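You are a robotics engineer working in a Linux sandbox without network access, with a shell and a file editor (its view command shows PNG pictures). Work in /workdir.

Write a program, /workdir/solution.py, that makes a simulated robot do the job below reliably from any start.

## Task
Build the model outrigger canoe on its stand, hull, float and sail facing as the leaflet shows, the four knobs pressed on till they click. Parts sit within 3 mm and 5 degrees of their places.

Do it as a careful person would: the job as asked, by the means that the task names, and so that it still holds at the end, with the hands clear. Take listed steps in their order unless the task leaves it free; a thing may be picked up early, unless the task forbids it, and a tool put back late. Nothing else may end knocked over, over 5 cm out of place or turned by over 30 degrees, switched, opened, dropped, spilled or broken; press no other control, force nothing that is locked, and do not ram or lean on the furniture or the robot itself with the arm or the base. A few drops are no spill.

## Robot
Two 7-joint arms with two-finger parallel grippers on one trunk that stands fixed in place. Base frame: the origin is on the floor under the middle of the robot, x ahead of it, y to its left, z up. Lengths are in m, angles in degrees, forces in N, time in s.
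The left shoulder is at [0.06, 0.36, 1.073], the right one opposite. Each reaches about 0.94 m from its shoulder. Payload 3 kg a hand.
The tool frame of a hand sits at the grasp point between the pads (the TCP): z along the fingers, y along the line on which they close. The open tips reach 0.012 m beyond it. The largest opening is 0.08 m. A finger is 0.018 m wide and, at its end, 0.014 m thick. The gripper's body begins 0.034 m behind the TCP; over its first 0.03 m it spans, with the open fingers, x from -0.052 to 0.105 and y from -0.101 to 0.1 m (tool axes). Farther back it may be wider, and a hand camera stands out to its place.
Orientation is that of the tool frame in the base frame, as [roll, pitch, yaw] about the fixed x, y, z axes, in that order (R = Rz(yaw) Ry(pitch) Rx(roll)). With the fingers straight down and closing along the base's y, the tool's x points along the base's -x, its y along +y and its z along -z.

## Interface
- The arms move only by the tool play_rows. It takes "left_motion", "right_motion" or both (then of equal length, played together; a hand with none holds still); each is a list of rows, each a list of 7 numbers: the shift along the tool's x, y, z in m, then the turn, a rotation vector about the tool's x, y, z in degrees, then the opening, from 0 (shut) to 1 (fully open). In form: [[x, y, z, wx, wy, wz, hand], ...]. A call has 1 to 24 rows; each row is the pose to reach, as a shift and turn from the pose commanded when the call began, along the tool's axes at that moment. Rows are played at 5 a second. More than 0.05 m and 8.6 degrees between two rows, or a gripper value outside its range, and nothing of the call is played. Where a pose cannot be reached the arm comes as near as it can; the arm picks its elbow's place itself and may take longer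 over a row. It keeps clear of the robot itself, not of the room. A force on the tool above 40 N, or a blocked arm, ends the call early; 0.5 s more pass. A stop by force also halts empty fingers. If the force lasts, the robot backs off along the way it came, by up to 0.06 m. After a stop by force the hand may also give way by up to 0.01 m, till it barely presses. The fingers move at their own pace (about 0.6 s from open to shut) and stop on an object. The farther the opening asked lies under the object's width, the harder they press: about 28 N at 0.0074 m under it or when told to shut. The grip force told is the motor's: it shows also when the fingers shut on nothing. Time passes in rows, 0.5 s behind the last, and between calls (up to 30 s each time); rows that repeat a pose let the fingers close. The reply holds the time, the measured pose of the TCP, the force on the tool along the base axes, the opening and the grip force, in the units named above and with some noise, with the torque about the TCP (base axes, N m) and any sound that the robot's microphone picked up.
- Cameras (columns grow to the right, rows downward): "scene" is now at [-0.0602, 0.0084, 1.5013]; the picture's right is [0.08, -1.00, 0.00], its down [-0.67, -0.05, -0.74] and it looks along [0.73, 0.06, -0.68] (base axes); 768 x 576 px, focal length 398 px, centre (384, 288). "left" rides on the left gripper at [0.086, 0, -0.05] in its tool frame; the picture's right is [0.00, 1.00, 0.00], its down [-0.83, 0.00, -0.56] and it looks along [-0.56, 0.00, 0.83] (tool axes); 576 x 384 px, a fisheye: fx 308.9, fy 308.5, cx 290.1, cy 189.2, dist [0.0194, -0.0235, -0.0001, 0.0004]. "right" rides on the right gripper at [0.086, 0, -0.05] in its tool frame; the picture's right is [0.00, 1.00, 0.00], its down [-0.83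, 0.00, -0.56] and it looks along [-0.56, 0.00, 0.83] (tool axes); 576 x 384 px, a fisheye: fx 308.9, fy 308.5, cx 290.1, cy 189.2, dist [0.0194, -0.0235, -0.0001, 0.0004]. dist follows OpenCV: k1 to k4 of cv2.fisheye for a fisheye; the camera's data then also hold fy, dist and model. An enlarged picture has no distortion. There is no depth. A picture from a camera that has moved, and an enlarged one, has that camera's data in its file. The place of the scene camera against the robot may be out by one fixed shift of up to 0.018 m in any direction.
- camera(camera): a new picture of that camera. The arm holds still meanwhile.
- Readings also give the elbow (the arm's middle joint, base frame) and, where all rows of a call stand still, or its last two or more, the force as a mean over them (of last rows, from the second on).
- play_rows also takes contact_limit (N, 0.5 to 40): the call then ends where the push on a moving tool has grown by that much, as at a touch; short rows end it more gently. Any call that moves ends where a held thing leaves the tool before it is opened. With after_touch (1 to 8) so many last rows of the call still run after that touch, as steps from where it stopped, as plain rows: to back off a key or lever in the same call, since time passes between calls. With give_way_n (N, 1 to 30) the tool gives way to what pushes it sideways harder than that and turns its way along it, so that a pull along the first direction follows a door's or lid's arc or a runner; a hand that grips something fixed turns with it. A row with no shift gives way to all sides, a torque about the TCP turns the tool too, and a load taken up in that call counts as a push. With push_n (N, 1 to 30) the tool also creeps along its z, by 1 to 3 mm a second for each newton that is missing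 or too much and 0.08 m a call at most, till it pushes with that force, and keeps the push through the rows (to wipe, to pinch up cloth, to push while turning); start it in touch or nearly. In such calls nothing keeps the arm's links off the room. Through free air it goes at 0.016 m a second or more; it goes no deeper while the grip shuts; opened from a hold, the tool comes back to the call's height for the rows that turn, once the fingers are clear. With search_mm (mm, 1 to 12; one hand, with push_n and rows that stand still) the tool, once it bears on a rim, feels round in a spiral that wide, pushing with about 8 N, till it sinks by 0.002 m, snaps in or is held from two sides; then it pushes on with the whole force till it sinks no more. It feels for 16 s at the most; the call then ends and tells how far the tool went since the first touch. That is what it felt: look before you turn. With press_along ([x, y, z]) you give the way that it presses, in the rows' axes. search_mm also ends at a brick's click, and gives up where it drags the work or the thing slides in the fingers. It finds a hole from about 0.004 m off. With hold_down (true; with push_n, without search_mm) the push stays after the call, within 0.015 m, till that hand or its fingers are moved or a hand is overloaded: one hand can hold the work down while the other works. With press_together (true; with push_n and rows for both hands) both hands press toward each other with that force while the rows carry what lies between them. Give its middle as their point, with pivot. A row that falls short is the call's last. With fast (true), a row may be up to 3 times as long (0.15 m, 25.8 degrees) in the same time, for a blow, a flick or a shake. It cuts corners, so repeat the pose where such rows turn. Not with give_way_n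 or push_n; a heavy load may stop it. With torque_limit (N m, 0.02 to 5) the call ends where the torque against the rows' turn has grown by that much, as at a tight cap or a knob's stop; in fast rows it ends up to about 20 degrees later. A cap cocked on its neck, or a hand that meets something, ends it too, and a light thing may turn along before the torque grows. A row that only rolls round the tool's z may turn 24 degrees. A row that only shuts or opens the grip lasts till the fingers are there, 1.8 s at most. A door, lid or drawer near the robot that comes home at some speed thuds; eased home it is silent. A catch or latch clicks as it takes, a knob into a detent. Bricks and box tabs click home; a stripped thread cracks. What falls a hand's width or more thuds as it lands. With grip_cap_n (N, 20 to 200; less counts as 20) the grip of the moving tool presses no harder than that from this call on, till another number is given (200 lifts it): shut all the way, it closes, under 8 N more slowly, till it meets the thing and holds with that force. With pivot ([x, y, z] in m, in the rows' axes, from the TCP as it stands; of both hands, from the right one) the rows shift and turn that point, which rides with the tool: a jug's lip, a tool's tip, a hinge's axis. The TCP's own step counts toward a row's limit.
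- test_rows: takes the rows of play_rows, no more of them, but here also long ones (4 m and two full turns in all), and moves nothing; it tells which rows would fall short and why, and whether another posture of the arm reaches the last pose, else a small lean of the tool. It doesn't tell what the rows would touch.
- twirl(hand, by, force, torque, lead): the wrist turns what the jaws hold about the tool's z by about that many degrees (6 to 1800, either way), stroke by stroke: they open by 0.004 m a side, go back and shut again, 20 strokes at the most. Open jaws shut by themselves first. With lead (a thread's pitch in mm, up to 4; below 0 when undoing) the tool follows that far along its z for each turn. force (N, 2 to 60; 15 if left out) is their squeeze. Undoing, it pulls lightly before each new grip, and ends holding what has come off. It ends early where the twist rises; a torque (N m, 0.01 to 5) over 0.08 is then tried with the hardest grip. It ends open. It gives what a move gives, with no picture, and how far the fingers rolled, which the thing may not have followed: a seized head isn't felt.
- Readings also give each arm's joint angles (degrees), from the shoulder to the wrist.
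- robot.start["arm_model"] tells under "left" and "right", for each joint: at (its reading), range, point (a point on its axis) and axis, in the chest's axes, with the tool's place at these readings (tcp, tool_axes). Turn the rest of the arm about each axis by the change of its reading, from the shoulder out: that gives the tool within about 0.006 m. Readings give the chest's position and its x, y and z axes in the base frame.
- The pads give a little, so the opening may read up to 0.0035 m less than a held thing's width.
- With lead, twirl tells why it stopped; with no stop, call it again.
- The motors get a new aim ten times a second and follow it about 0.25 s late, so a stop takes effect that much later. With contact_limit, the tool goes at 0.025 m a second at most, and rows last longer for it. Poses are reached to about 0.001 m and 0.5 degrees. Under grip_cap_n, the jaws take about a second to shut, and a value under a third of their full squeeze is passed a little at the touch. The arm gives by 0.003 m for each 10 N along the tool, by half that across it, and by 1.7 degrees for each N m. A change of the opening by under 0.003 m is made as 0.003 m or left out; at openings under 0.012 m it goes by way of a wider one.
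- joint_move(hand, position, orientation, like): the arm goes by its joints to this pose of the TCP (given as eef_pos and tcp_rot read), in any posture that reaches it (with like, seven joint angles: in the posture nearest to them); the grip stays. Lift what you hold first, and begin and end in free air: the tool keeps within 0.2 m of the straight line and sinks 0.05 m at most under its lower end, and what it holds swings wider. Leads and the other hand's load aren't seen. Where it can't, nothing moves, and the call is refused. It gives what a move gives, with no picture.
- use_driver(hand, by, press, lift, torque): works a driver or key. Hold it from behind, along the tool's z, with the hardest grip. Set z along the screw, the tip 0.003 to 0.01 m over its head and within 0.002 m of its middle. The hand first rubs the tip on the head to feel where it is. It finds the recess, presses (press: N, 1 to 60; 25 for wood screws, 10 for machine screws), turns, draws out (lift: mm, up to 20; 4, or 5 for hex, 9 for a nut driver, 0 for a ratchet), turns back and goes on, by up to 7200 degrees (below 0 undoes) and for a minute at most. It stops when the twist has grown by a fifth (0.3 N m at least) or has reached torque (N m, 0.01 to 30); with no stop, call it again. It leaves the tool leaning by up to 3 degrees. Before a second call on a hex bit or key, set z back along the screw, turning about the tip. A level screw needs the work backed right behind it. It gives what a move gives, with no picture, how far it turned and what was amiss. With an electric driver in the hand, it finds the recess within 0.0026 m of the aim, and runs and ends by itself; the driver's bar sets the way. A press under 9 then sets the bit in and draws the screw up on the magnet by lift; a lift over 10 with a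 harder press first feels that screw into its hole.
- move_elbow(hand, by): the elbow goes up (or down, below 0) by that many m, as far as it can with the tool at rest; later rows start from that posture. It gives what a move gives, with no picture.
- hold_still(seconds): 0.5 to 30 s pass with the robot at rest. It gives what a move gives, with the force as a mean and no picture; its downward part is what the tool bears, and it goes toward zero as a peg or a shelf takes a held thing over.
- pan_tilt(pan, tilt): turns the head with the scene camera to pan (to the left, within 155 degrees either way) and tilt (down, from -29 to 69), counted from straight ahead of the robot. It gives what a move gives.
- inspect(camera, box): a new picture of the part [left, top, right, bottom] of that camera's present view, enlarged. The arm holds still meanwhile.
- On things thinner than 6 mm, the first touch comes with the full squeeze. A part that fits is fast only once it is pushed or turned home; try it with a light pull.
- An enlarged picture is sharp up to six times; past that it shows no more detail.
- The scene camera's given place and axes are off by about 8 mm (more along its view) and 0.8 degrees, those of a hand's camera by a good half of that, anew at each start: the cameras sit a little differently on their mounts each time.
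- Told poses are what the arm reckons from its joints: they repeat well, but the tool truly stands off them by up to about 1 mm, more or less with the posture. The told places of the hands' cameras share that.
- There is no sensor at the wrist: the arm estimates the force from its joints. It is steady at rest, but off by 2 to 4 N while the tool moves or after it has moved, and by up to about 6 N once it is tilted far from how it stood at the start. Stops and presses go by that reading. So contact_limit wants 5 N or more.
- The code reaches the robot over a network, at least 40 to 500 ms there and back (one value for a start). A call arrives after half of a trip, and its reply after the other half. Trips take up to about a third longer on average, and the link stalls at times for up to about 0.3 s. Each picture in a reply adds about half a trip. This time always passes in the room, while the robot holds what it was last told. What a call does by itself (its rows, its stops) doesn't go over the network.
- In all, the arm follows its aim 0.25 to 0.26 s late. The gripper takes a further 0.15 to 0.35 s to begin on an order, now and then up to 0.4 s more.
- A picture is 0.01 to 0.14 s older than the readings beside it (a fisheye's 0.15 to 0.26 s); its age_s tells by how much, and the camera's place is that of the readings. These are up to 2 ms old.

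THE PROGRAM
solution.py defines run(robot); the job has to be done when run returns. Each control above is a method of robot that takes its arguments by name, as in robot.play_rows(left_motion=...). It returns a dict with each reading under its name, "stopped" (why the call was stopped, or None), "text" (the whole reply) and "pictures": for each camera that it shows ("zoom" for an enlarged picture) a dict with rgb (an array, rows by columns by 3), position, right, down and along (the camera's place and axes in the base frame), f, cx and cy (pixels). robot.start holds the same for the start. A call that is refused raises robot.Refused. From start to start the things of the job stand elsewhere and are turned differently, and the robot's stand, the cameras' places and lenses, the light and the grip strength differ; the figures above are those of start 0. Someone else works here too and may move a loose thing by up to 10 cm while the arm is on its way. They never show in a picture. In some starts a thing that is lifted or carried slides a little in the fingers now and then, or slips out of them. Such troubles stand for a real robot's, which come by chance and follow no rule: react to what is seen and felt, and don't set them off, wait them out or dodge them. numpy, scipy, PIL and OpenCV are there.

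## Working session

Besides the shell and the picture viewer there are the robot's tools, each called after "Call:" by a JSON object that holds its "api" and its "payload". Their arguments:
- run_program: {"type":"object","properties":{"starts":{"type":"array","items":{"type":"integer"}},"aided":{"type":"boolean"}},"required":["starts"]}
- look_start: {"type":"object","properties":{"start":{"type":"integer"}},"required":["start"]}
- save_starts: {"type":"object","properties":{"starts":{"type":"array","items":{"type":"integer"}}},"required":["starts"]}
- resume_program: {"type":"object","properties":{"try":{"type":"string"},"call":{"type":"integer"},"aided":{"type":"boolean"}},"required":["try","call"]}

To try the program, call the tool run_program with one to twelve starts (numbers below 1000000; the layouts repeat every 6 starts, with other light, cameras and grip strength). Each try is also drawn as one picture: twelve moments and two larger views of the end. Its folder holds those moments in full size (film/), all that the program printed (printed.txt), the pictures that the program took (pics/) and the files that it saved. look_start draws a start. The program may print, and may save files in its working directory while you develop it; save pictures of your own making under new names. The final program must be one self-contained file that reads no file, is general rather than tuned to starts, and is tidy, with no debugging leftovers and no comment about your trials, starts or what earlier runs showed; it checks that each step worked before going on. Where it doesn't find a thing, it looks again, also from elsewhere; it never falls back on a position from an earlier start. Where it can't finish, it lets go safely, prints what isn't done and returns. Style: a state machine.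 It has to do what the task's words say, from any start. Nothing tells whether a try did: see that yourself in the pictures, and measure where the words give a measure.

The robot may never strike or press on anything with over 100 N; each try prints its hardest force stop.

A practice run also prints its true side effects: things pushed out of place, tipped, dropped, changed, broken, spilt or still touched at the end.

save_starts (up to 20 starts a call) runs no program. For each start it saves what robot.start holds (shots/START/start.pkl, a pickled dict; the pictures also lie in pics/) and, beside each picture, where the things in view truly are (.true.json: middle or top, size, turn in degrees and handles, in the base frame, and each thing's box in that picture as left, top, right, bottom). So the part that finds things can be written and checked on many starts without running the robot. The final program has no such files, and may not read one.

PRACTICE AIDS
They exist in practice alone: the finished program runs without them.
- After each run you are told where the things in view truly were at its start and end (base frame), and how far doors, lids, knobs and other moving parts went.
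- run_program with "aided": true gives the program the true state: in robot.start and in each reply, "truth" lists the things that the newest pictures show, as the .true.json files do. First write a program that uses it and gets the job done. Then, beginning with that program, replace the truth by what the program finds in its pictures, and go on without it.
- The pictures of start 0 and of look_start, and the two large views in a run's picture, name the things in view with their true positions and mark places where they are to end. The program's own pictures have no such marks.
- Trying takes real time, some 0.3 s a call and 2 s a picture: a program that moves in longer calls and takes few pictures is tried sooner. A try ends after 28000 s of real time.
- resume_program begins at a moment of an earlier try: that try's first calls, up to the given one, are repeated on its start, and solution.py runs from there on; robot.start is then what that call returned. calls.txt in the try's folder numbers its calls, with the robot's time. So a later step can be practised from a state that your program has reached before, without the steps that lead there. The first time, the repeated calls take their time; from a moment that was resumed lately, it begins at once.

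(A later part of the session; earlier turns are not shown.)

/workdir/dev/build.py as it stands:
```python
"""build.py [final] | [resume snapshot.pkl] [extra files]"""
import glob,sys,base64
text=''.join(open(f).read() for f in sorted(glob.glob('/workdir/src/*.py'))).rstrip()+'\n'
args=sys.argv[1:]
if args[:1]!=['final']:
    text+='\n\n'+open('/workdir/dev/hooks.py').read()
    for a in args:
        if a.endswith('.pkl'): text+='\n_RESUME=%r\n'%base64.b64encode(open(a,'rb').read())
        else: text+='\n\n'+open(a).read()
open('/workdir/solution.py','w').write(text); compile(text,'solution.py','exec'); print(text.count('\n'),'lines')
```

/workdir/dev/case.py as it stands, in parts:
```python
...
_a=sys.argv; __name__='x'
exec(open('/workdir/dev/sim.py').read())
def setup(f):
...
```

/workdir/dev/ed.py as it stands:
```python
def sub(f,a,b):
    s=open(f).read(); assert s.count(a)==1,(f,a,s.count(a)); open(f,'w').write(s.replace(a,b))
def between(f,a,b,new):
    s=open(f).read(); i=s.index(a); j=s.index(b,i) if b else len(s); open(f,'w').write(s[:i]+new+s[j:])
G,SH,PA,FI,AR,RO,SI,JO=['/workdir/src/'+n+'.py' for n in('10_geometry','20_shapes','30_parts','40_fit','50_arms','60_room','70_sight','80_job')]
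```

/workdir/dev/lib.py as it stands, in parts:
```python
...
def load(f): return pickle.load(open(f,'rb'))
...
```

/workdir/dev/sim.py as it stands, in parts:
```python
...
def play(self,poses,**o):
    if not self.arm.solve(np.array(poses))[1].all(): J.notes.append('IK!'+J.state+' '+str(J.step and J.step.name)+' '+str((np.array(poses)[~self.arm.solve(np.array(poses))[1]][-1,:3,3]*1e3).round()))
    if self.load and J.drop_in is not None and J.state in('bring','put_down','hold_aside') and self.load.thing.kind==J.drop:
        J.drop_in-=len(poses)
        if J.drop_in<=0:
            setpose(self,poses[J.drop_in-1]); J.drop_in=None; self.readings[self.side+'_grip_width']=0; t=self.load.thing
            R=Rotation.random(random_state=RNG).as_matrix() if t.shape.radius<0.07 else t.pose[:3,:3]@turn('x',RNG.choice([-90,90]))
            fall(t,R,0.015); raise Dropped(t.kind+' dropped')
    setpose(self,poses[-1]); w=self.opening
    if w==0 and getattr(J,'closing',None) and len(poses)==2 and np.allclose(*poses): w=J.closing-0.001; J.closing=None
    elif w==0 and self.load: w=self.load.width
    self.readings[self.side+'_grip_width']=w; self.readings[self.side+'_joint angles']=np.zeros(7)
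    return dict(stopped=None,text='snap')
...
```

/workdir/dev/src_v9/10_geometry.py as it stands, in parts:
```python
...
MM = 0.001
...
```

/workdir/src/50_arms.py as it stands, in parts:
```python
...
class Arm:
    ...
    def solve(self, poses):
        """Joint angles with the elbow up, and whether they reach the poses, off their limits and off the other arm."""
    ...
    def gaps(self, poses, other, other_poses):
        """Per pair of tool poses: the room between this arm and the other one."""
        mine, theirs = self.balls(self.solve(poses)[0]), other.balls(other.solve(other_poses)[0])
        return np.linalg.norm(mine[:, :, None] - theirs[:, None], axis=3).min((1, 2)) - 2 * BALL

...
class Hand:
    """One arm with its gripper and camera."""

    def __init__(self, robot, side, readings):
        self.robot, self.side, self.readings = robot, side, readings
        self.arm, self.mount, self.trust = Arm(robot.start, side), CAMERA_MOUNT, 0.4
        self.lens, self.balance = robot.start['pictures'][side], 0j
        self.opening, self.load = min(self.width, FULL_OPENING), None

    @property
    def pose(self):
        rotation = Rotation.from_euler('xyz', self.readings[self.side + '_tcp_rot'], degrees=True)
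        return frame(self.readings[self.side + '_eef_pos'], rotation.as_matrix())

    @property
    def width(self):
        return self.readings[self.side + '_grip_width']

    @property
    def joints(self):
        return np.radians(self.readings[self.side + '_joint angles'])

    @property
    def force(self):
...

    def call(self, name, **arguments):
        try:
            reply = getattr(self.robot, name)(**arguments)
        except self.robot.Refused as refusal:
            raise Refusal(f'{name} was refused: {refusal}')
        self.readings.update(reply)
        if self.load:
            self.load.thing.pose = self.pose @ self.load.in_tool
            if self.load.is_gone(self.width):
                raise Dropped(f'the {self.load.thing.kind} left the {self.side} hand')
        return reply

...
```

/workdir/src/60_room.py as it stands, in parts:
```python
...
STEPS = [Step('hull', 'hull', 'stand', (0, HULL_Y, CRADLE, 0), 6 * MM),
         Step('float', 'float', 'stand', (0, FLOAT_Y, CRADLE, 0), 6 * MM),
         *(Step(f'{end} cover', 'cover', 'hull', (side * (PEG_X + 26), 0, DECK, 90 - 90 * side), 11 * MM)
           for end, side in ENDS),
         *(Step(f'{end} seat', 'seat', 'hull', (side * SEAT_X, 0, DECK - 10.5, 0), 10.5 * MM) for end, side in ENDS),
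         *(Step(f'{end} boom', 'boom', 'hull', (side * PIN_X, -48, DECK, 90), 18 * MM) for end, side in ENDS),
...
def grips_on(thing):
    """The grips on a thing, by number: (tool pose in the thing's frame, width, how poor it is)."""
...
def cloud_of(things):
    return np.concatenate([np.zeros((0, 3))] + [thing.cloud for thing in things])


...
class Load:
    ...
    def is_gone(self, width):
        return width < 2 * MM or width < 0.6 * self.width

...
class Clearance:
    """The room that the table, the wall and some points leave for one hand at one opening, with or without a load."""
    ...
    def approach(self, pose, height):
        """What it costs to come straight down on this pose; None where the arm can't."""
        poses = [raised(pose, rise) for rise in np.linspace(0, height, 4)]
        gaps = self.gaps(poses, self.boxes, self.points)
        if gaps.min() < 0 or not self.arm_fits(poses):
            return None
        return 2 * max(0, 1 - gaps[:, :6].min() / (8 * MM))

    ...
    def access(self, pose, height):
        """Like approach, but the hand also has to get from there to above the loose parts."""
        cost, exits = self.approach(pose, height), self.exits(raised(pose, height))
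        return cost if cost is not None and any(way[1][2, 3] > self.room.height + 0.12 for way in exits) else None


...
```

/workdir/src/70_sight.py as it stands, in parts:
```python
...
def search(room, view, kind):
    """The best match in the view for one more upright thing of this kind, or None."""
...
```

View /workdir/pics/m.png

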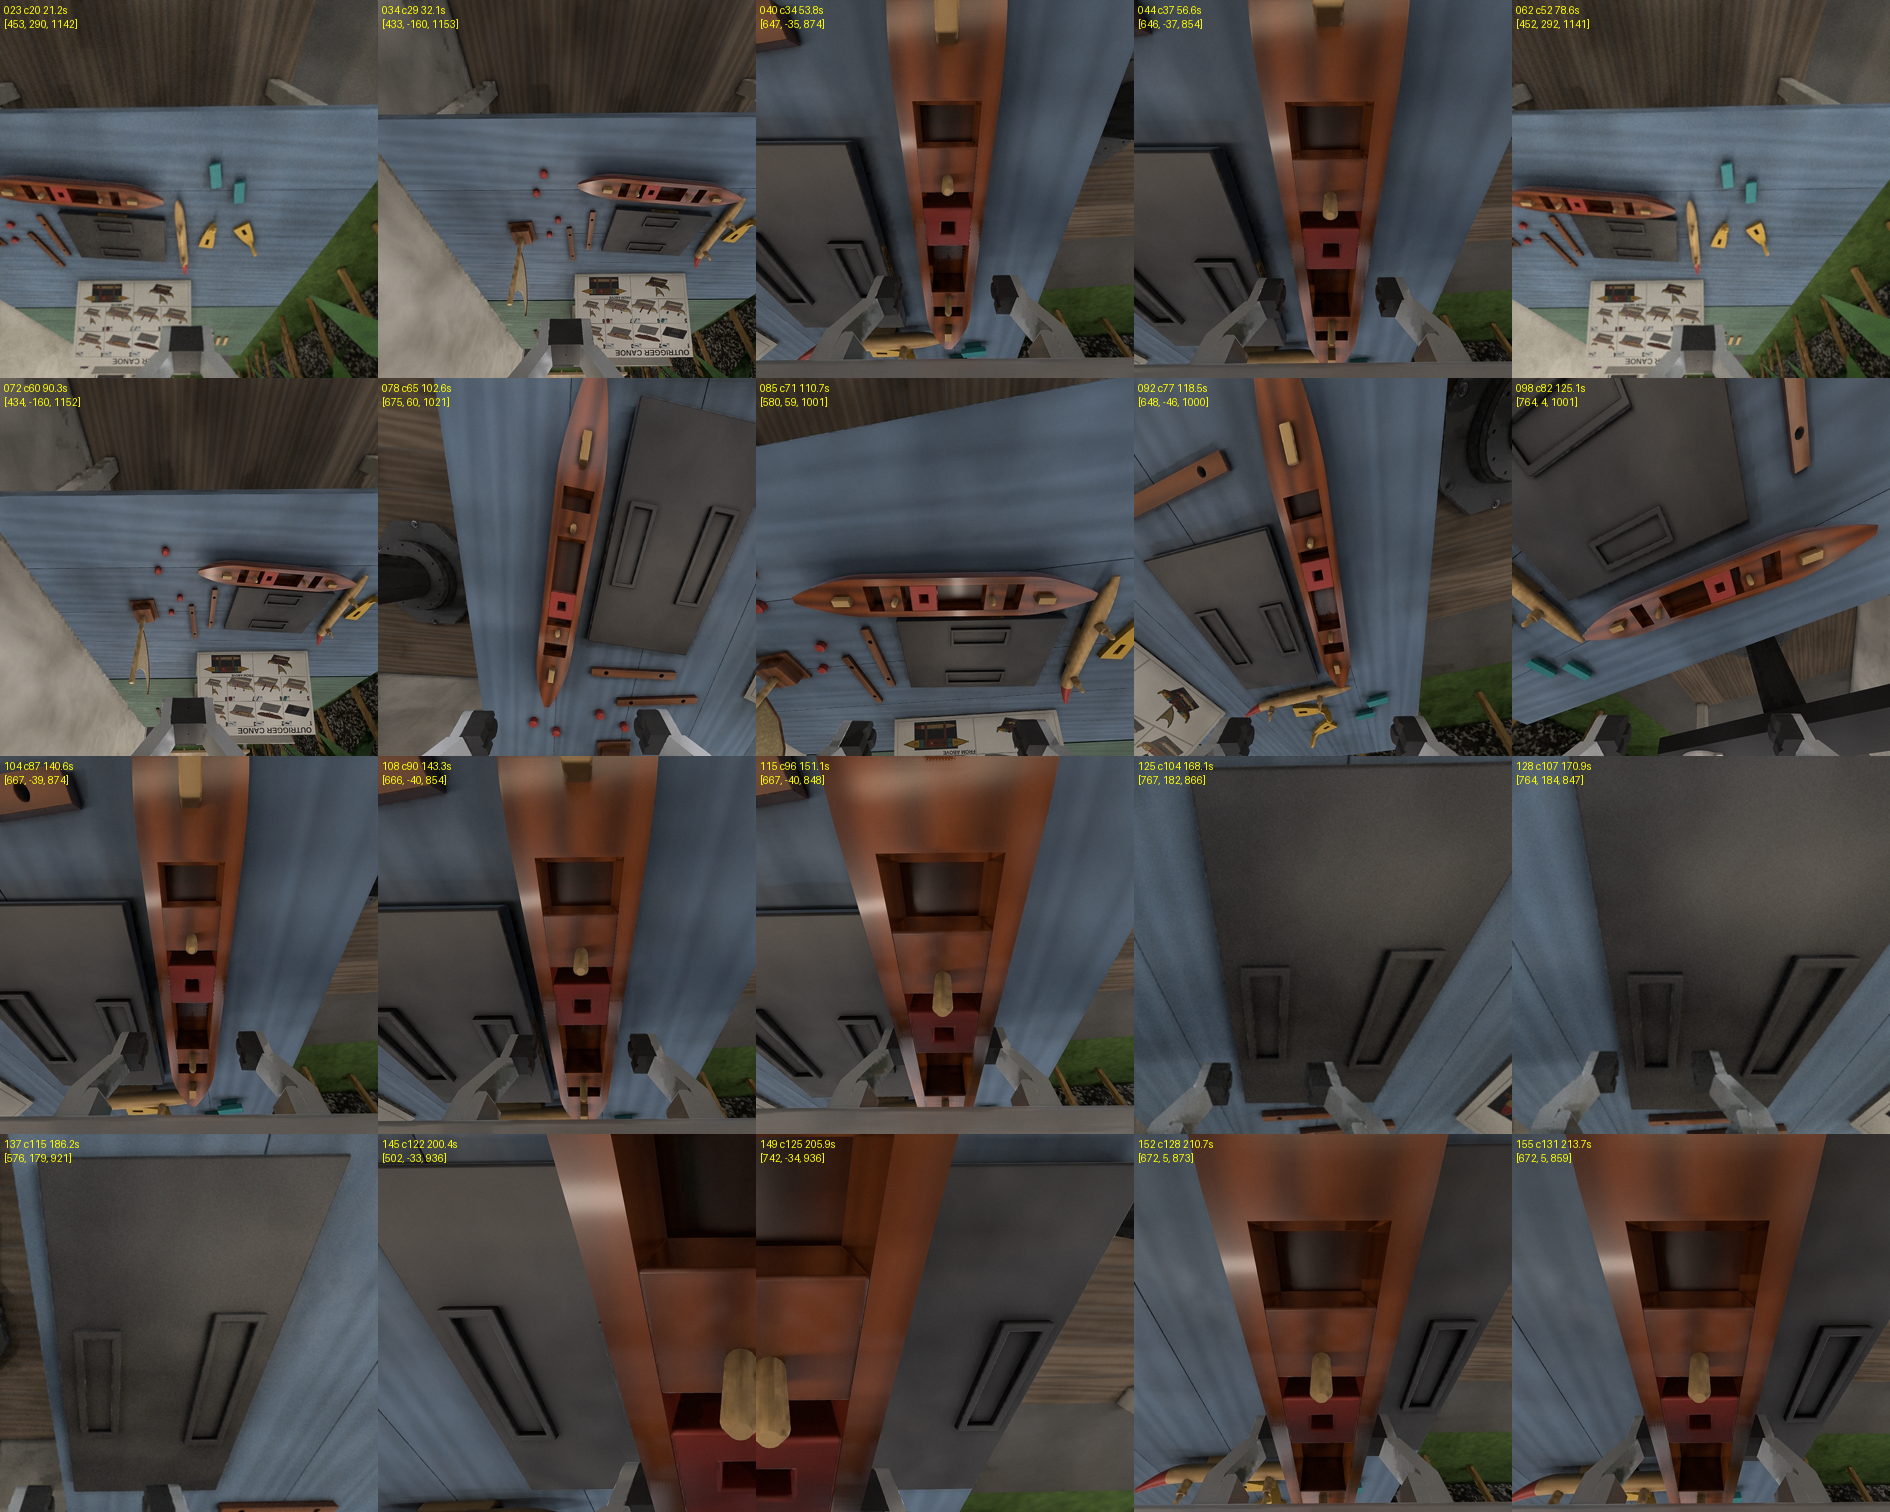

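```bash
cd /workdir; cp solution.py dev/final_067.py; cat > solution.py <<'E'
def run(robot):
    print('\n'.join(l for l in robot.start['text'].split('\n') if not l.startswith(('left', 'chest', 'head'))))
E
```

```text
(no output)
```

Call:
{"api": "resume_program", "payload": {"try": "062_start89", "call": 41}}

```text
start 89: the program ran to its end; ended at 63 s after 0 calls; force stops 0; side effects: none; picture: runs/067_start89/film.png
truly, at the start (base frame, m): canoe stand middle [0.806, 0.091, 0.751], turned -95.0 degrees; canoe hull middle [0.654, 0.05, 0.772], turned -95.0 degrees; outrigger float middle [0.806, 0.269, 0.772], turned 2.0 degrees; canoe sail middle [0.859, -0.279, 0.859], turned -175.0 degrees; deck cover middle [0.791, 0.345, 0.763], turned 170.0 degrees; canoe seat middle [0.631, 0.345, 0.749], turned -79.0 degrees; cross boom middle [0.801, -0.088, 0.745], turned 0.0 degrees; deck cover middle [0.804, 0.453, 0.763], turned 34.0 degrees; canoe seat middle [0.668, 0.4, 0.749], turned -81.0 degrees; cross boom middle [0.855, -0.143, 0.745], turned 6.0 degrees; boom knob middle [0.755, -0.181, 0.747], turned -156.0 degrees; boom knob middle [0.629, -0.207, 0.747], turned 170.0 degrees; boom knob middle [0.807, -0.208, 0.747], turned -161.0 degrees; boom knob middle [0.673, -0.229, 0.747], turned 167.0 degrees; mast holder middle [0.798, -0.284, 0.756], turned -175.0 degrees
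truly, at the end (base frame, m): canoe stand middle [0.806, 0.091, 0.751], turned -95.0 degrees; canoe hull middle [0.657, 0.049, 0.772], turned -96.0 degrees; outrigger float middle [0.806, 0.269, 0.772], turned 2.0 degrees; canoe sail middle [0.859, -0.279, 0.859], turned -175.0 degrees; deck cover middle [0.791, 0.345, 0.763], turned 170.0 degrees; canoe seat middle [0.631, 0.345, 0.749], turned -79.0 degrees; cross boom middle [0.801, -0.088, 0.745], turned 0.0 degrees; deck cover middle [0.804, 0.453, 0.763], turned 34.0 degrees; canoe seat middle [0.668, 0.4, 0.749], turned -81.0 degrees; cross boom middle [0.855, -0.143, 0.745], turned 6.0 degrees; boom knob middle [0.755, -0.181, 0.747], turned -156.0 degrees; boom knob middle [0.629, -0.207, 0.747], turned 170.0 degrees; boom knob middle [0.807, -0.208, 0.747], turned -161.0 degrees; boom knob middle [0.673, -0.229, 0.747], turned 167.0 degrees; mast holder middle [0.798, -0.284, 0.756], turned -175.0 degrees; leaflet middle [1.11, 0.083, 0.873], turned -90.0 degrees
time_s: 62.8
right_eef_pos: [0.6545, 0.0493, 0.7986]
right_tcp_rot: [-179.7, 0.2, -95.8]
right_ft_force: [-0.9, 2.7, 1.4]
right_torque: [-0.24, -0.04, -0.19]
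right_grip_width: 0.0381
right_grip_force: 0.2
right_joint angles: [29.6, 51.0, 6.2, 82.5, -6.6, 46.5, -46.1]
right_elbow: [0.3139, -0.2051, 1.2082]
right joints allow a turn about the tool's z of: [190.0, -180.0]
stopped in row 3 (right hand): the held thing left the tool; the commanded pose is now the measured one
```

```bash
cd /workdir; cp dev/final_067.py solution.py
```

```text
(no output)
```

```bash
cd /workdir; grep -h "held thing left" runs/0[3-6]*/log.txt | grep -v DROP | grep -v SAY | sed 's/.*play_rows//' | cut -c1-130 | head -40; echo; grep -h "DROP" runs/0[3-6]*/log.txt | sed 's/.*\] //' | sed 's/row [0-9]*/row N/' | cut -c1-70| sort | uniq -c | sort -rn | head; grep -n "is_gone" src/*.py
```

```text
 l 3  [810.5 421.1 774. ] yaw 36 F [0.4 1.3 0.3] w 30.8 g 0 j3 -1 j7 31 ey 0.38 stopped in row 3 (left hand): the held thing left 
 l 5  [824.6 443.2 784.4] yaw 50 F [ 0.5 -0.6 -0.8] w 0.0 g 21 j3 -4 j7 42 ey 0.39 stopped in row 1 (left hand): the held thing le
 l 5  [648.7 426.3 781.4] yaw -90 F [-2.7  0.9 -1. ] w 0.0 g 35 j3 3 j7 -132 ey 0.42 stopped in row 1 (left hand): the held thing 
 l 10  [799.9 324.1 835.7] yaw 11 F [-0.5 -0.1 -0.2] w 37.2 g 0 j3 10 j7 19 ey 0.37 stopped in row 10 (left hand): the held thing 
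 l 12  [678.3 433.7 976.8] yaw 90 F [-0.2  1.9  0.4] w 37.2 g 0 j3 -4 j7 82 ey 0.38 heard: thud | stopped in row 12 (left hand): t

     11 stopped in row N (left hand): the held thing left the tool; the comman
      6 stopped in row N (right hand): the held thing left the tool; the comma
      5 head pan, tilt: [2.5, 35.2]
      3 head pan, tilt: [2.6, 41.6]
      2 stops so far: 1
      2 head pan, tilt: [7.0, 43.2]
      2 head pan, tilt: [6.8, 43.9]
      2 head pan, tilt: [5.0, 43.2]
      2 head pan, tilt: [4.6, 42.6]
      2 head pan, tilt: [0.1, 41.2]
src/50_arms.py:155:            if self.load.is_gone(self.width):
src/60_room.py:199:    def is_gone(self, width):
src/80_job.py:704:            if hand.load and hand.load.is_gone(hand.width):
src/80_job.py:728:                if hand.load and not hand.load.is_gone(hand.width):
src/80_job.py:732:                    if hand.load and not hand.load.is_gone(hand.width):
```

```bash
cd /workdir; cat > /tmp/g.py <<'E'
import glob,re,collections,numpy as np
G=[];low=[]
for f in sorted(glob.glob('/workdir/runs/0[3-6]*/log.txt')):
    st='';held={}
    for l in open(f):
        if l.startswith('=='): st=l.split()[1]
        m=re.match(r'c\d+ \S+ (play_rows|joint_move) (\w).* w (\S+) g (\S+)',l)
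        if m and st in('align','enter'):
            G.append(float(m[4]))
            if G[-1]<15: low.append((f,st,l[:200]))
        elif m and st in ('bring','hold_aside','hold_up') and float(m[4])<15 and 0.0<float(m[3]): low.append((f,st,l[:200]))
print(len(G),np.percentile(G,[0,0.1,1,50]),len(low))
for x in [x for x in low if x[1]!='bring'][:10]: print(x)
print(collections.Counter((x[1],re.search(r' g (\S+)',x[2])[1]) for x in low))
E
python3 /tmp/g.py; grep -n -B3 -A8 "w 30.8 g 0.*held thing\|w 37.2 g 0.*held thing" runs/0[3-6]*/log.txt | cut -c1-220
```

```text
4015 [23.    23.014 24.    35.   ] 231
Counter({('bring', '0'): 230, ('bring', '1'): 1})
runs/044_start36/log.txt-243-c174 331.0 play_rows l 2  [810.  420.4 766. ] yaw 35 F [0.1 1.3 1.6] w 53.0 g 0 j3 -0 j7 30 ey 0.38 
runs/044_start36/log.txt-244-c175 332.6 play_rows l 3  [810.7 421.  753.8] yaw 36 F [0.8 0.9 0.9] w 53.0 g 0 j3 -1 j7 31 ey 0.38 
runs/044_start36/log.txt-245-c176 334.6 play_rows l 2  [810.4 421.4 753.9] yaw 36 F [0.9 0.9 0.9] w 40.8 g 39 j3 -1 j7 31 ey 0.38 
runs/044_start36/log.txt:246:c177 336.3 play_rows l 3  [810.5 421.1 774. ] yaw 36 F [0.4 1.3 0.3] w 30.8 g 0 j3 -1 j7 31 ey 0.38 stopped in row 3 (left hand): the held thing left the tool; the commanded pose is now the m
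runs/044_start36/log.txt-247-c178 DROP left [811.7 421.5 764.5] head pan, tilt: [13.1, 31.5]
runs/044_start36/log.txt-248-SAY Trouble: the cover left the left hand
runs/044_start36/log.txt-249-== recover stern cover (call 178, 56s cpu)
runs/044_start36/log.txt-250-c179 339.8 play_rows l 5  [810.4 421.5 793.6] yaw 36 F [ 0.3  1.  -0.3] w 0.0 g 25 j3 -1 j7 30 ey 0.38 
runs/044_start36/log.txt-251-== review stern cover (call 179, 56s cpu)
runs/044_start36/log.txt-252-c180 342.6 play_rows l 6  [732.2 382.2 957.9] yaw 25 F [-0.3  1.4  0. ] w 0.0 g 25 j3 -0 j7 26 ey 0.36 
runs/044_start36/log.txt-253-c181 344.9 play_rows l 6  [ 576.   303.1 1097.4] yaw 4 F [0.9 0.7 0.8] w 0.0 g 26 j3 4 j7 12 ey 0.35 
runs/044_start36/log.txt-254-c182 346.2 play_rows l 1  [ 550.2  290.7 1120.6] yaw -0 F [ 0.4 -0.2  2. ] w 0.0 g 25 j3 4 j7 9 ey 0.36 
--
runs/066_start87/log.txt-398-c300 view 53 left f=313
runs/066_start87/log.txt-399-   fit seat q 0.90 p 0.89 c 1.00 n 150 d [ 0.17  0.2   0.21  0.83 -0.57 -0.08] at [824.3 443.5 759.5] -130.6 [-0.6 -0.5]
runs/066_start87/log.txt-400-== bring bow seat (call 300, 87s cpu)
runs/066_start87/log.txt:401:c301 549.8 play_rows l 10  [799.9 324.1 835.7] yaw 11 F [-0.5 -0.1 -0.2] w 37.2 g 0 j3 10 j7 19 ey 0.37 stopped in row 10 (left hand): the held thing left the tool; the commanded pose is now 
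runs/066_start87/log.txt-402-c302 DROP left [811.8 386.9 829.4] head pan, tilt: [7.0, 43.2]
runs/066_start87/log.txt-403-SAY Trouble: the seat left the left hand
runs/066_start87/log.txt-404-== recover bow seat (call 302, 92s cpu)
runs/066_start87/log.txt-405-c303 553.2 play_rows l 5  [812.1 387.4 868.5] yaw 31 F [-0.4 -1.5 -1.4] w 0.0 g 24 j3 6 j7 31 ey 0.38 
runs/066_start87/log.txt-406-== review bow seat (call 303, 92s cpu)
runs/066_start87/log.txt-407-c304 556.7 play_rows l 6  [ 682.6  337.8 1004.5] yaw 16 F [-0.6 -1.2 -0.5] w 0.0 g 23 j3 10 j7 23 ey 0.36 
runs/066_start87/log.txt-408-c305 558.5 play_rows l 5  [ 548.8  289.9 1119.7] yaw 0 F [ 1.7  0.9 -1.8] w 0.0 g 23 j3 11 j7 7 ey 0.34 
runs/066_start87/log.txt-409-c306 559.8 play_rows l 2  [ 549.7  290.2 1120.2] yaw 0 F [ 0.1 -0.7 -0.8] w 0.0 g 23 j3 11 j7 7 ey 0.34 
--
runs/066_start87/log.txt-835-c657 view 110 left f=313
runs/066_start87/log.txt-836-   fit seat q 0.93 p 0.94 c 1.00 n 148 d [ 0.09  0.28 -0.26  0.61 -0.18  0.44] at [675.4 452.1 759.8] -89.9 [ 0.2 -0.5]
runs/066_start87/log.txt-837-== bring stern seat (call 657, 257s cpu)
runs/066_start87/log.txt:838:c658 1247.2 play_rows l 12  [678.3 433.7 976.8] yaw 90 F [-0.2  1.9  0.4] w 37.2 g 0 j3 -4 j7 82 ey 0.38 heard: thud | stopped in row 12 (left hand): the held thing left the tool; the command
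runs/066_start87/log.txt-839-c659 DROP left [675.5 451.3 947.3] head pan, tilt: [7.0, 43.2]
runs/066_start87/log.txt-840-SAY Trouble: the seat left the left hand
runs/066_start87/log.txt-841-== recover stern seat (call 659, 261s cpu)
runs/066_start87/log.txt-842-c660 1250.2 play_rows l 5  [675.5 451.4 986.9] yaw 90 F [ 1.1  0.6 -0.9] w 0.0 g 22 j3 -5 j7 80 ey 0.38 
runs/066_start87/log.txt-843-== review stern seat (call 660, 261s cpu)
runs/066_start87/log.txt-844-c661 1253.1 play_rows l 6  [ 625.5  387.1 1040.3] yaw 54 F [ 0.7 -0.6  0.5] w 0.0 g 22 j3 -1 j7 56 ey 0.36 
runs/066_start87/log.txt-845-c662 1255.1 play_rows l 6  [ 576.   321.5 1093.8] yaw 18 F [ 1.6 -0.8  2.8] w 0.0 g 23 j3 1 j7 28 ey 0.36 
runs/066_start87/log.txt-846-c663 1256.8 play_rows l 4  [ 549.5  289.8 1119.5] yaw -0 F [ 0.3 -0.2 -0.5] w 0.0 g 23 j3 0 j7 12 ey 0.36 
```

```bash
cd /workdir; export OMP_NUM_THREADS=1 OPENBLAS_NUM_THREADS=1; python3 - <<'E'
exec(open('/workdir/dev/ed.py').read())
sub(AR,'''    def call(self, name, **arguments):''','''    @property
    def holds(self):
        """Whether the load is still there. Where it slips out, the fingers shut, or they halt and press on nothing."""
        return (self.load is not None and self.width > max(2 * MM, 0.6 * self.load.width)
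                and self.readings[self.side + '_grip_force'] > 5)

    def call(self, name, **arguments):''')
sub(AR,'if self.load.is_gone(self.width):','if not self.holds:')
sub(RO,'''    def is_gone(self, width):
        return width < 2 * MM or width < 0.6 * self.width

''','')
sub(JO,'if hand.load and hand.load.is_gone(hand.width):','if hand.load and not hand.holds:')
s=open(JO).read(); assert s.count('if hand.load and not hand.load.is_gone(hand.width):')==2
open(JO,'w').write(s.replace('if hand.load and not hand.load.is_gone(hand.width):','if hand.holds:'))
sub('/workdir/dev/sim.py',"self.readings[self.side+'_grip_width']=w;","self.readings[self.side+'_grip_width']=w; self.readings[self.side+'_grip_force']=30;")
E
grep -n "is_gone" src/*.py dev/*.py; grep -n "SAY\|^==" runs/066_start87/log.txt | sed -n 20,90p | cut -c1-90 | paste - - ; grep -A14 "== bring stern seat" runs/066_start87/log.txt | cut -c1-150
```

```text
dev/final_057.py:838:            if self.load.is_gone(self.width):
dev/final_057.py:1156:    def is_gone(self, width):
dev/final_057.py:2404:            if hand.load and hand.load.is_gone(hand.width):
dev/final_057.py:2428:                if hand.load and not hand.load.is_gone(hand.width):
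dev/final_057.py:2432:                    if hand.load and not hand.load.is_gone(hand.width):
dev/final_062.py:838:            if self.load.is_gone(self.width):
dev/final_062.py:1156:    def is_gone(self, width):
dev/final_062.py:2407:            if hand.load and hand.load.is_gone(hand.width):
dev/final_062.py:2431:                if hand.load and not hand.load.is_gone(hand.width):
dev/final_062.py:2435:                    if hand.load and not hand.load.is_gone(hand.width):
dev/final_067.py:844:            if self.load.is_gone(self.width):
dev/final_067.py:1163:    def is_gone(self, width):
dev/final_067.py:2428:            if hand.load and hand.load.is_gone(hand.width):
dev/final_067.py:2452:                if hand.load and not hand.load.is_gone(hand.width):
dev/final_067.py:2456:                    if hand.load and not hand.load.is_gone(hand.width):
201:== check hull (call 153, 57s cpu)	204:== fitted hull (call 155, 58s cpu)
205:== choose hull (call 155, 58s cpu)	206:== pick float (call 155, 58s cpu)
224:== bring float (call 172, 61s cpu)	232:== align float (call 178, 67s cpu)
241:== enter float (call 184, 67s cpu)	251:== align float (call 190, 69s cpu)
258:== enter float (call 194, 69s cpu)	264:== seat float (call 197, 70s cpu)
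268:== check float (call 200, 70s cpu)	271:== fitted float (call 202, 71s cpu)
272:== choose float (call 202, 71s cpu)	273:== pick bow cover (call 202, 71s cpu)
289:== bring bow cover (call 217, 73s cpu)	297:== align bow cover (call 223, 76s cpu)
311:== enter bow cover (call 234, 77s cpu)	317:== seat bow cover (call 237, 78s cpu)
321:== check bow cover (call 240, 78s cpu)	325:== fitted bow cover (call 242, 78s cpu)
326:== choose bow cover (call 242, 78s cpu)	327:== pick stern cover (call 242, 78s cpu)
343:== bring stern cover (call 257, 80s cpu)	357:== align stern cover (call 269, 83s cpu)
370:== enter stern cover (call 279, 84s cpu)	376:== seat stern cover (call 282, 85s cpu)
380:== check stern cover (call 285, 85s cpu)	384:== fitted stern cover (call 287, 85s cpu)
385:== choose stern cover (call 287, 85s cpu)	386:== pick bow seat (call 287, 85s cpu)
400:== bring bow seat (call 300, 87s cpu)	403:SAY Trouble: the seat left the left hand
404:== recover bow seat (call 302, 92s cpu)	406:== review bow seat (call 303, 92s cpu)
455:== choose bow seat (call 339, 107s cpu)	456:== pick bow seat (call 339, 107s cpu)
471:== bring bow seat (call 353, 109s cpu)	475:SAY Trouble: the seat left the left hand
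476:== recover bow seat (call 356, 114s cpu)	478:== review bow seat (call 357, 114s cpu)
529:== choose bow seat (call 395, 131s cpu)	530:== pick bow seat (call 395, 132s cpu)
550:== bring bow seat (call 414, 134s cpu)	559:== align bow seat (call 420, 140s cpu)
569:== enter bow seat (call 426, 141s cpu)	576:== seat bow seat (call 429, 142s cpu)
580:== check bow seat (call 432, 142s cpu)	584:== fitted bow seat (call 434, 142s cpu)
585:== choose bow seat (call 434, 142s cpu)	586:== make_room stern seat (call 434, 143s cpu)
587:== slide_stand stern seat (call 434, 158s cpu)	603:== review stern seat (call 449, 162s cpu)
634:== choose stern seat (call 464, 166s cpu)	635:== pick_aside stern seat (call 464, 174s cpu)
654:== put_down stern seat (call 482, 178s cpu)	664:== look_again stern seat (call 491, 182s cpu)
683:== choose stern seat (call 512, 192s cpu)	684:== pick_aside stern seat (call 512, 199s cpu)
700:== put_down stern seat (call 526, 202s cpu)	719:== look_again stern seat (call 543, 208s cpu)
738:== choose stern seat (call 564, 218s cpu)	739:== pick_aside stern seat (call 564, 224s cpu)
755:== put_down stern seat (call 579, 227s cpu)	769:== look_again stern seat (call 591, 232s cpu)
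795:== choose stern seat (call 619, 242s cpu)	796:== slide_stand stern seat (call 619, 250s cpu)
817:== choose stern seat (call 639, 254s cpu)	818:== pick stern seat (call 639, 255s cpu)
837:== bring stern seat (call 657, 257s cpu)	840:SAY Trouble: the seat left the left hand
841:== recover stern seat (call 659, 261s cpu)	
== bring stern seat (call 657, 257s cpu)
c658 1247.2 play_rows l 12  [678.3 433.7 976.8] yaw 90 F [-0.2  1.9  0.4] w 37.2 g 0 j3 -4 j7 82 ey 0.38 heard: thud | stopped in row 12 (left hand): 
c659 DROP left [675.5 451.3 947.3] head pan, tilt: [7.0, 43.2]
SAY Trouble: the seat left the left hand
== recover stern seat (call 659, 261s cpu)
c660 1250.2 play_rows l 5  [675.5 451.4 986.9] yaw 90 F [ 1.1  0.6 -0.9] w 0.0 g 22 j3 -5 j7 80 ey 0.38 
== review stern seat (call 660, 261s cpu)
c661 1253.1 play_rows l 6  [ 625.5  387.1 1040.3] yaw 54 F [ 0.7 -0.6  0.5] w 0.0 g 22 j3 -1 j7 56 ey 0.36 
c662 1255.1 play_rows l 6  [ 576.   321.5 1093.8] yaw 18 F [ 1.6 -0.8  2.8] w 0.0 g 23 j3 1 j7 28 ey 0.36 
c663 1256.8 play_rows l 4  [ 549.5  289.8 1119.5] yaw -0 F [ 0.3 -0.2 -0.5] w 0.0 g 23 j3 0 j7 12 ey 0.36 
c664 1258.0 play_rows l 2  [ 549.7  290.2 1119.6] yaw 0 F [-0.2 -0.1 -0.9] w 0.0 g 22 j3 0 j7 12 ey 0.36 
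c666 view 111 left f=285
c667 1262.4 play_rows l 6  [ 474.3  485.2 1067.2] yaw -0 F [ 0.4 -0.2 -0.1] w 0.0 g 22 j3 -17 j7 -12 ey 0.38 
c668 1263.9 joint_move l   [ 474.4  485.4 1067.2] yaw -0 F [ 2.5 -1.2  0.4] w 0.0 g 22 j3 -1 j7 -19 ey 0.35 
c669 1265.9 play_rows l 2  [ 450.4  549.  1050.8] yaw 0 F [ 0.7  1.4 -0.9] w 0.0 g 22 j3 -6 j7 -24 ey 0.36 
--
== bring stern seat (call 712, 279s cpu)
c713 1350.0 play_rows l 12  [688.8 410.6 968.3] yaw 83 F [0.1 0.9 0.3] w 46.9 g 30 j3 2 j7 79 ey 0.38 
c714 1353.3 play_rows l 12  [732.9 191.1 876.8] yaw 88 F [ 0.7  1.1 -0.4] w 46.9 g 29 j3 6 j7 104 ey 0.31 
c715 1355.5 play_rows l 7  [669.  174.9 847.3] yaw 89 F [1.9 0.2 0.6] w 46.9 g 29 j3 6 j7 108 ey 0.30 
c717 view 120 left f=270
   fit seat q 0.77 p 0.76 c 1.00 n 127 d [-0.23 -0.76 -2.35 -1.22  0.25  0.06] at [668.8 174.8 820.6] -90.4 [0.4 1.4]
   fit seat q 0.77 p 0.78 c 1.00 n 128 d [-0.37 -0.59 -2.5  -1.23  0.79  0.79] at [668.6 175.  820.5] -89.7 [0.9 1.4]
   fit hull q 0.90 p 0.87 c 0.75 n 357 d [-4.56  0.12 -0.19 -0.25  0.08 -0.62] at [663.3  90.3 756.8] -91.6 [0.1 0.2]
== align stern seat (call 717, 284s cpu)
c718 1359.5 play_rows l 3  [666.4 174.6 834.4] yaw 88 F [ 0.  -2.7  0. ] w 46.9 g 29 j3 5 j7 108 ey 0.30 
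c720 view 121 left f=267
   fit seat q 0.79 p 0.78 c 1.00 n 125 d [ 0.21  0.15 -0.15  0.11 -0.07 -0.1 ] at [666.5 175.2 807.6] -91.7 [ 0.1 -0. ]
   fit seat q 0.79 p 0.79 c 1.00 n 124 d [ 0.31  0.22 -0.2   0.12 -0.37 -0.54] at [666.6 175.2 807.5] -92.1 [-0.2 -0. ]
   fit hull q 0.90 p 0.86 c 0.73 n 360 d [ 0.26  0.11 -0.06 -0.05  0.11  0.05] at [663.6  90.4 756.9] -91.6 [0.1 0. ]
c721 1364.2 play_rows l 6  [666.5 174.6 832.9] yaw 88 F [ 1.3  0.4 -0.8] w 46.9 g 29 j3 5 j7 108 ey 0.30 
```

```bash
cd /workdir; export OMP_NUM_THREADS=1 OPENBLAS_NUM_THREADS=1; awk 'length>120' src/*.py; (timeout 550 python3 dev/sim.py 0 2 drop=sail > /tmp/a.txt 2>&1 &) ; timeout 550 python3 dev/sim.py 3 5 drop=sail,hull,sail > /tmp/b.txt 2>&1; sleep 20; cat /tmp/a.txt /tmp/b.txt | cut -c1-300
```

```text
0 OK 108 [] slide_stand:
1 OK 152 [] slide_stand: <sail lean 90 [716. 288.]> p_aside:sail [l 18/-2] hold_up:
2 OK 114 [] p_aside:float [l 8/0] p_aside:knob [r 16/0] slide_stand:
3 OK 147 [] slide_stand:
4 OK 136 [] slide_stand: <hull lean 80 [ 575. -271.]> p_aside:hull [r -4/-0] (let go lean 20 fall 0) <hull lean 0 [ 574. -279.]>
5 FAIL 117 ['Trouble: no grip serves the sail', 'Not done: sail'] slide_stand: <sail lean 90 [825. 138.]>
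```

```bash
cd /workdir; export OMP_NUM_THREADS=1 OPENBLAS_NUM_THREADS=1; cat > /tmp/s5.py <<'E'
import sys; sys.argv=['x','5','5','v','drop=sail']
exec(open('/workdir/dev/sim.py').read())
pickle.dump([(t.kind,t.pose,t.step and STEPS.index(t.step),t.astray) for t in J.world],open('/tmp/w5.pkl','wb'))
sail=[t for t in J.world if t.kind=='sail'][0]; print(sail.pose, len(grips_on(sail)))
for h in J.hands.values():
    g=grips_on(sail); tools=sail.pose@np.array([x[0] for x in g.values()]); ok=h.arm.solve(tools)[1]; print(h.side,ok.sum(),len(ok))
    cl=Clearance(J.room,h,0.032,cloud_of(J.world))
    for t in tools[ok][:40]: print((t[:3,3]*1e3).round(),t[:3,2].round(2),cl.approach(t,0.045),cl.access(t,0.045),(cl.gaps([t],cl.boxes,cl.points)*1e3).round())
E
python3 /tmp/s5.py | cut -c1-250
```

```text
5 FAIL 101 ['Trouble: no grip serves the sail', 'Not done: sail']  p:hull [r 0/0] slide_stand: [l 0/0] p:float [l 0/0] p:cover [l 0/0] p:cover [l 0/0] p:seat [l 0/0] p:seat [l 0/0] p:boom [r 0/0] p:boom [r -8/0] p:knob [r 0/0] p:knob [r 0/0] p:knob [
[[-0.046  0.002 -0.999  0.934]
 [-0.998  0.04   0.046  0.074]
 [ 0.04   0.999  0.     0.746]
 [ 0.     0.     0.     1.   ]] 20
left 2 20
[891.  77. 757.] [ 0.62 -0.06 -0.78] None None [[14. 17.  4. 17. 17. 15.  0. 13. 15.  2. 16. 17.]]
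[891.  77. 757.] [ 0.72 -0.06 -0.69] None None [[ 8. 10. -3. 17. 17. 15.  0. 11. 12.  2. 14. 15.]]
right 0 20
```

View /workdir/pics/m.png

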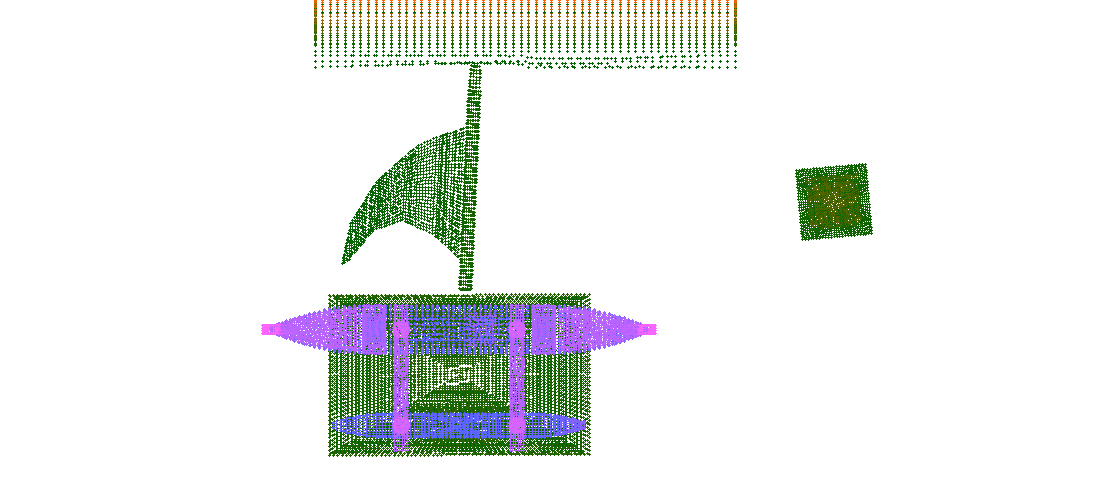

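```bash
cd /workdir; python3 dev/build.py final; cp solution.py dev/final_068.py; diff dev/final_062.py solution.py
```

```text
2469 lines
694a695
> ARM_GAP = 0.085  # the room to leave between the balls of the two arms
790a792,796
>     def gaps(self, poses, other, other_poses):
>         """Per pair of tool poses: the room between this arm and the other one."""
>         mine, theirs = self.balls(self.solve(poses)[0]), other.balls(other.solve(other_poses)[0])
>         return np.linalg.norm(mine[:, :, None] - theirs[:, None], axis=3).min((1, 2)) - 2 * BALL
> 
829a836,841
>     @property
>     def holds(self):
>         """Whether the load is still there. Where it slips out, the fingers shut, or they halt and press on nothing."""
>         return (self.load is not None and self.width > max(2 * MM, 0.6 * self.load.width)
>                 and self.readings[self.side + '_grip_force'] > 5)
> 
838c850
<             if self.load.is_gone(self.width):
---
>             if not self.holds:
997a1010
> MAST_GRIP = 212  # mm over the mast's foot
1008c1021
<     sail=[((0, 0, 212), yaw, 12, 0) for yaw in range(0, 360, 30)])
---
>     sail=[((0, 0, MAST_GRIP), yaw, 12, 0) for yaw in range(0, 360, 30)])
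1156,1158d1168
<     def is_gone(self, width):
<         return width < 2 * MM or width < 0.6 * self.width
< 
1498c1508,1512
<     return locate(view, thing.shape, thing.pose, spread, scene)
---
>     """The best fit near a thing's pose. The stand's plate mirrors the light, so its colour isn't held against it."""
>     fit = locate(view, thing.shape, thing.pose, spread, scene)
>     if thing.kind == 'stand':
>         fit.colour = max(fit.colour, 0.5)
>     return fit
1891a1906
>         self.handovers = []
1975a1991,2002
>     def places_to_hand_over(self, hand):
>         """Upright poses for the sail at which both arms have room; those that have been tried come last."""
>         inward = -1 if hand.side == 'left' else 1
>         grid = itertools.product((0.06, 0.14), (0.58, 0.68, 0.48), (-0.15, -0.08, 0, 0.1), range(0, 360, 20))
>         places = np.array([flat(x, y * inward, self.room.height + z, yaw) for z, x, y, yaw in grid])
>         holding = places @ inverse(hand.load.in_tool)
>         taking = np.array([tool_pose(place[:3, 3] + UP * MAST_GRIP * MM) for place in places])
>         roomy = hand.arm.gaps(holding, self.other(hand).arm, taking) > ARM_GAP
>         places = places[roomy & (holding[:, 1, 2] * inward > 0.3)]
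>         tries = [sum(apart(place, tried)[0] < 0.01 for tried in self.handovers) for place in places]
>         return places[np.argsort(tries, kind='stable')]
> 
2215,2218d2241
<         inward = -1 if hand.side == 'left' else 1
<         grid = itertools.product((0.06, 0.14), (0.58, 0.68, 0.48), (-0.15, -0.08, 0, 0.1), range(0, 360, 20))
<         places = np.array([flat(x, y * inward, room.height + z, yaw) for z, x, y, yaw in grid])
<         places = places[(places @ inverse(hand.load.in_tool))[:, 1, 2] * inward > 0.3]
2220c2243
<         for place in room.places_for_load(hand, places):
---
>         for place in room.places_for_load(hand, self.places_to_hand_over(hand)):
2223a2247
>                 self.handovers.append(place)
2407c2431
<             if hand.load and hand.load.is_gone(hand.width):
---
>             if hand.load and not hand.holds:
2431c2455
<                 if hand.load and not hand.load.is_gone(hand.width):
---
>                 if hand.holds:
2435c2459
<                     if hand.load and not hand.load.is_gone(hand.width):
---
>                     if hand.holds:
```

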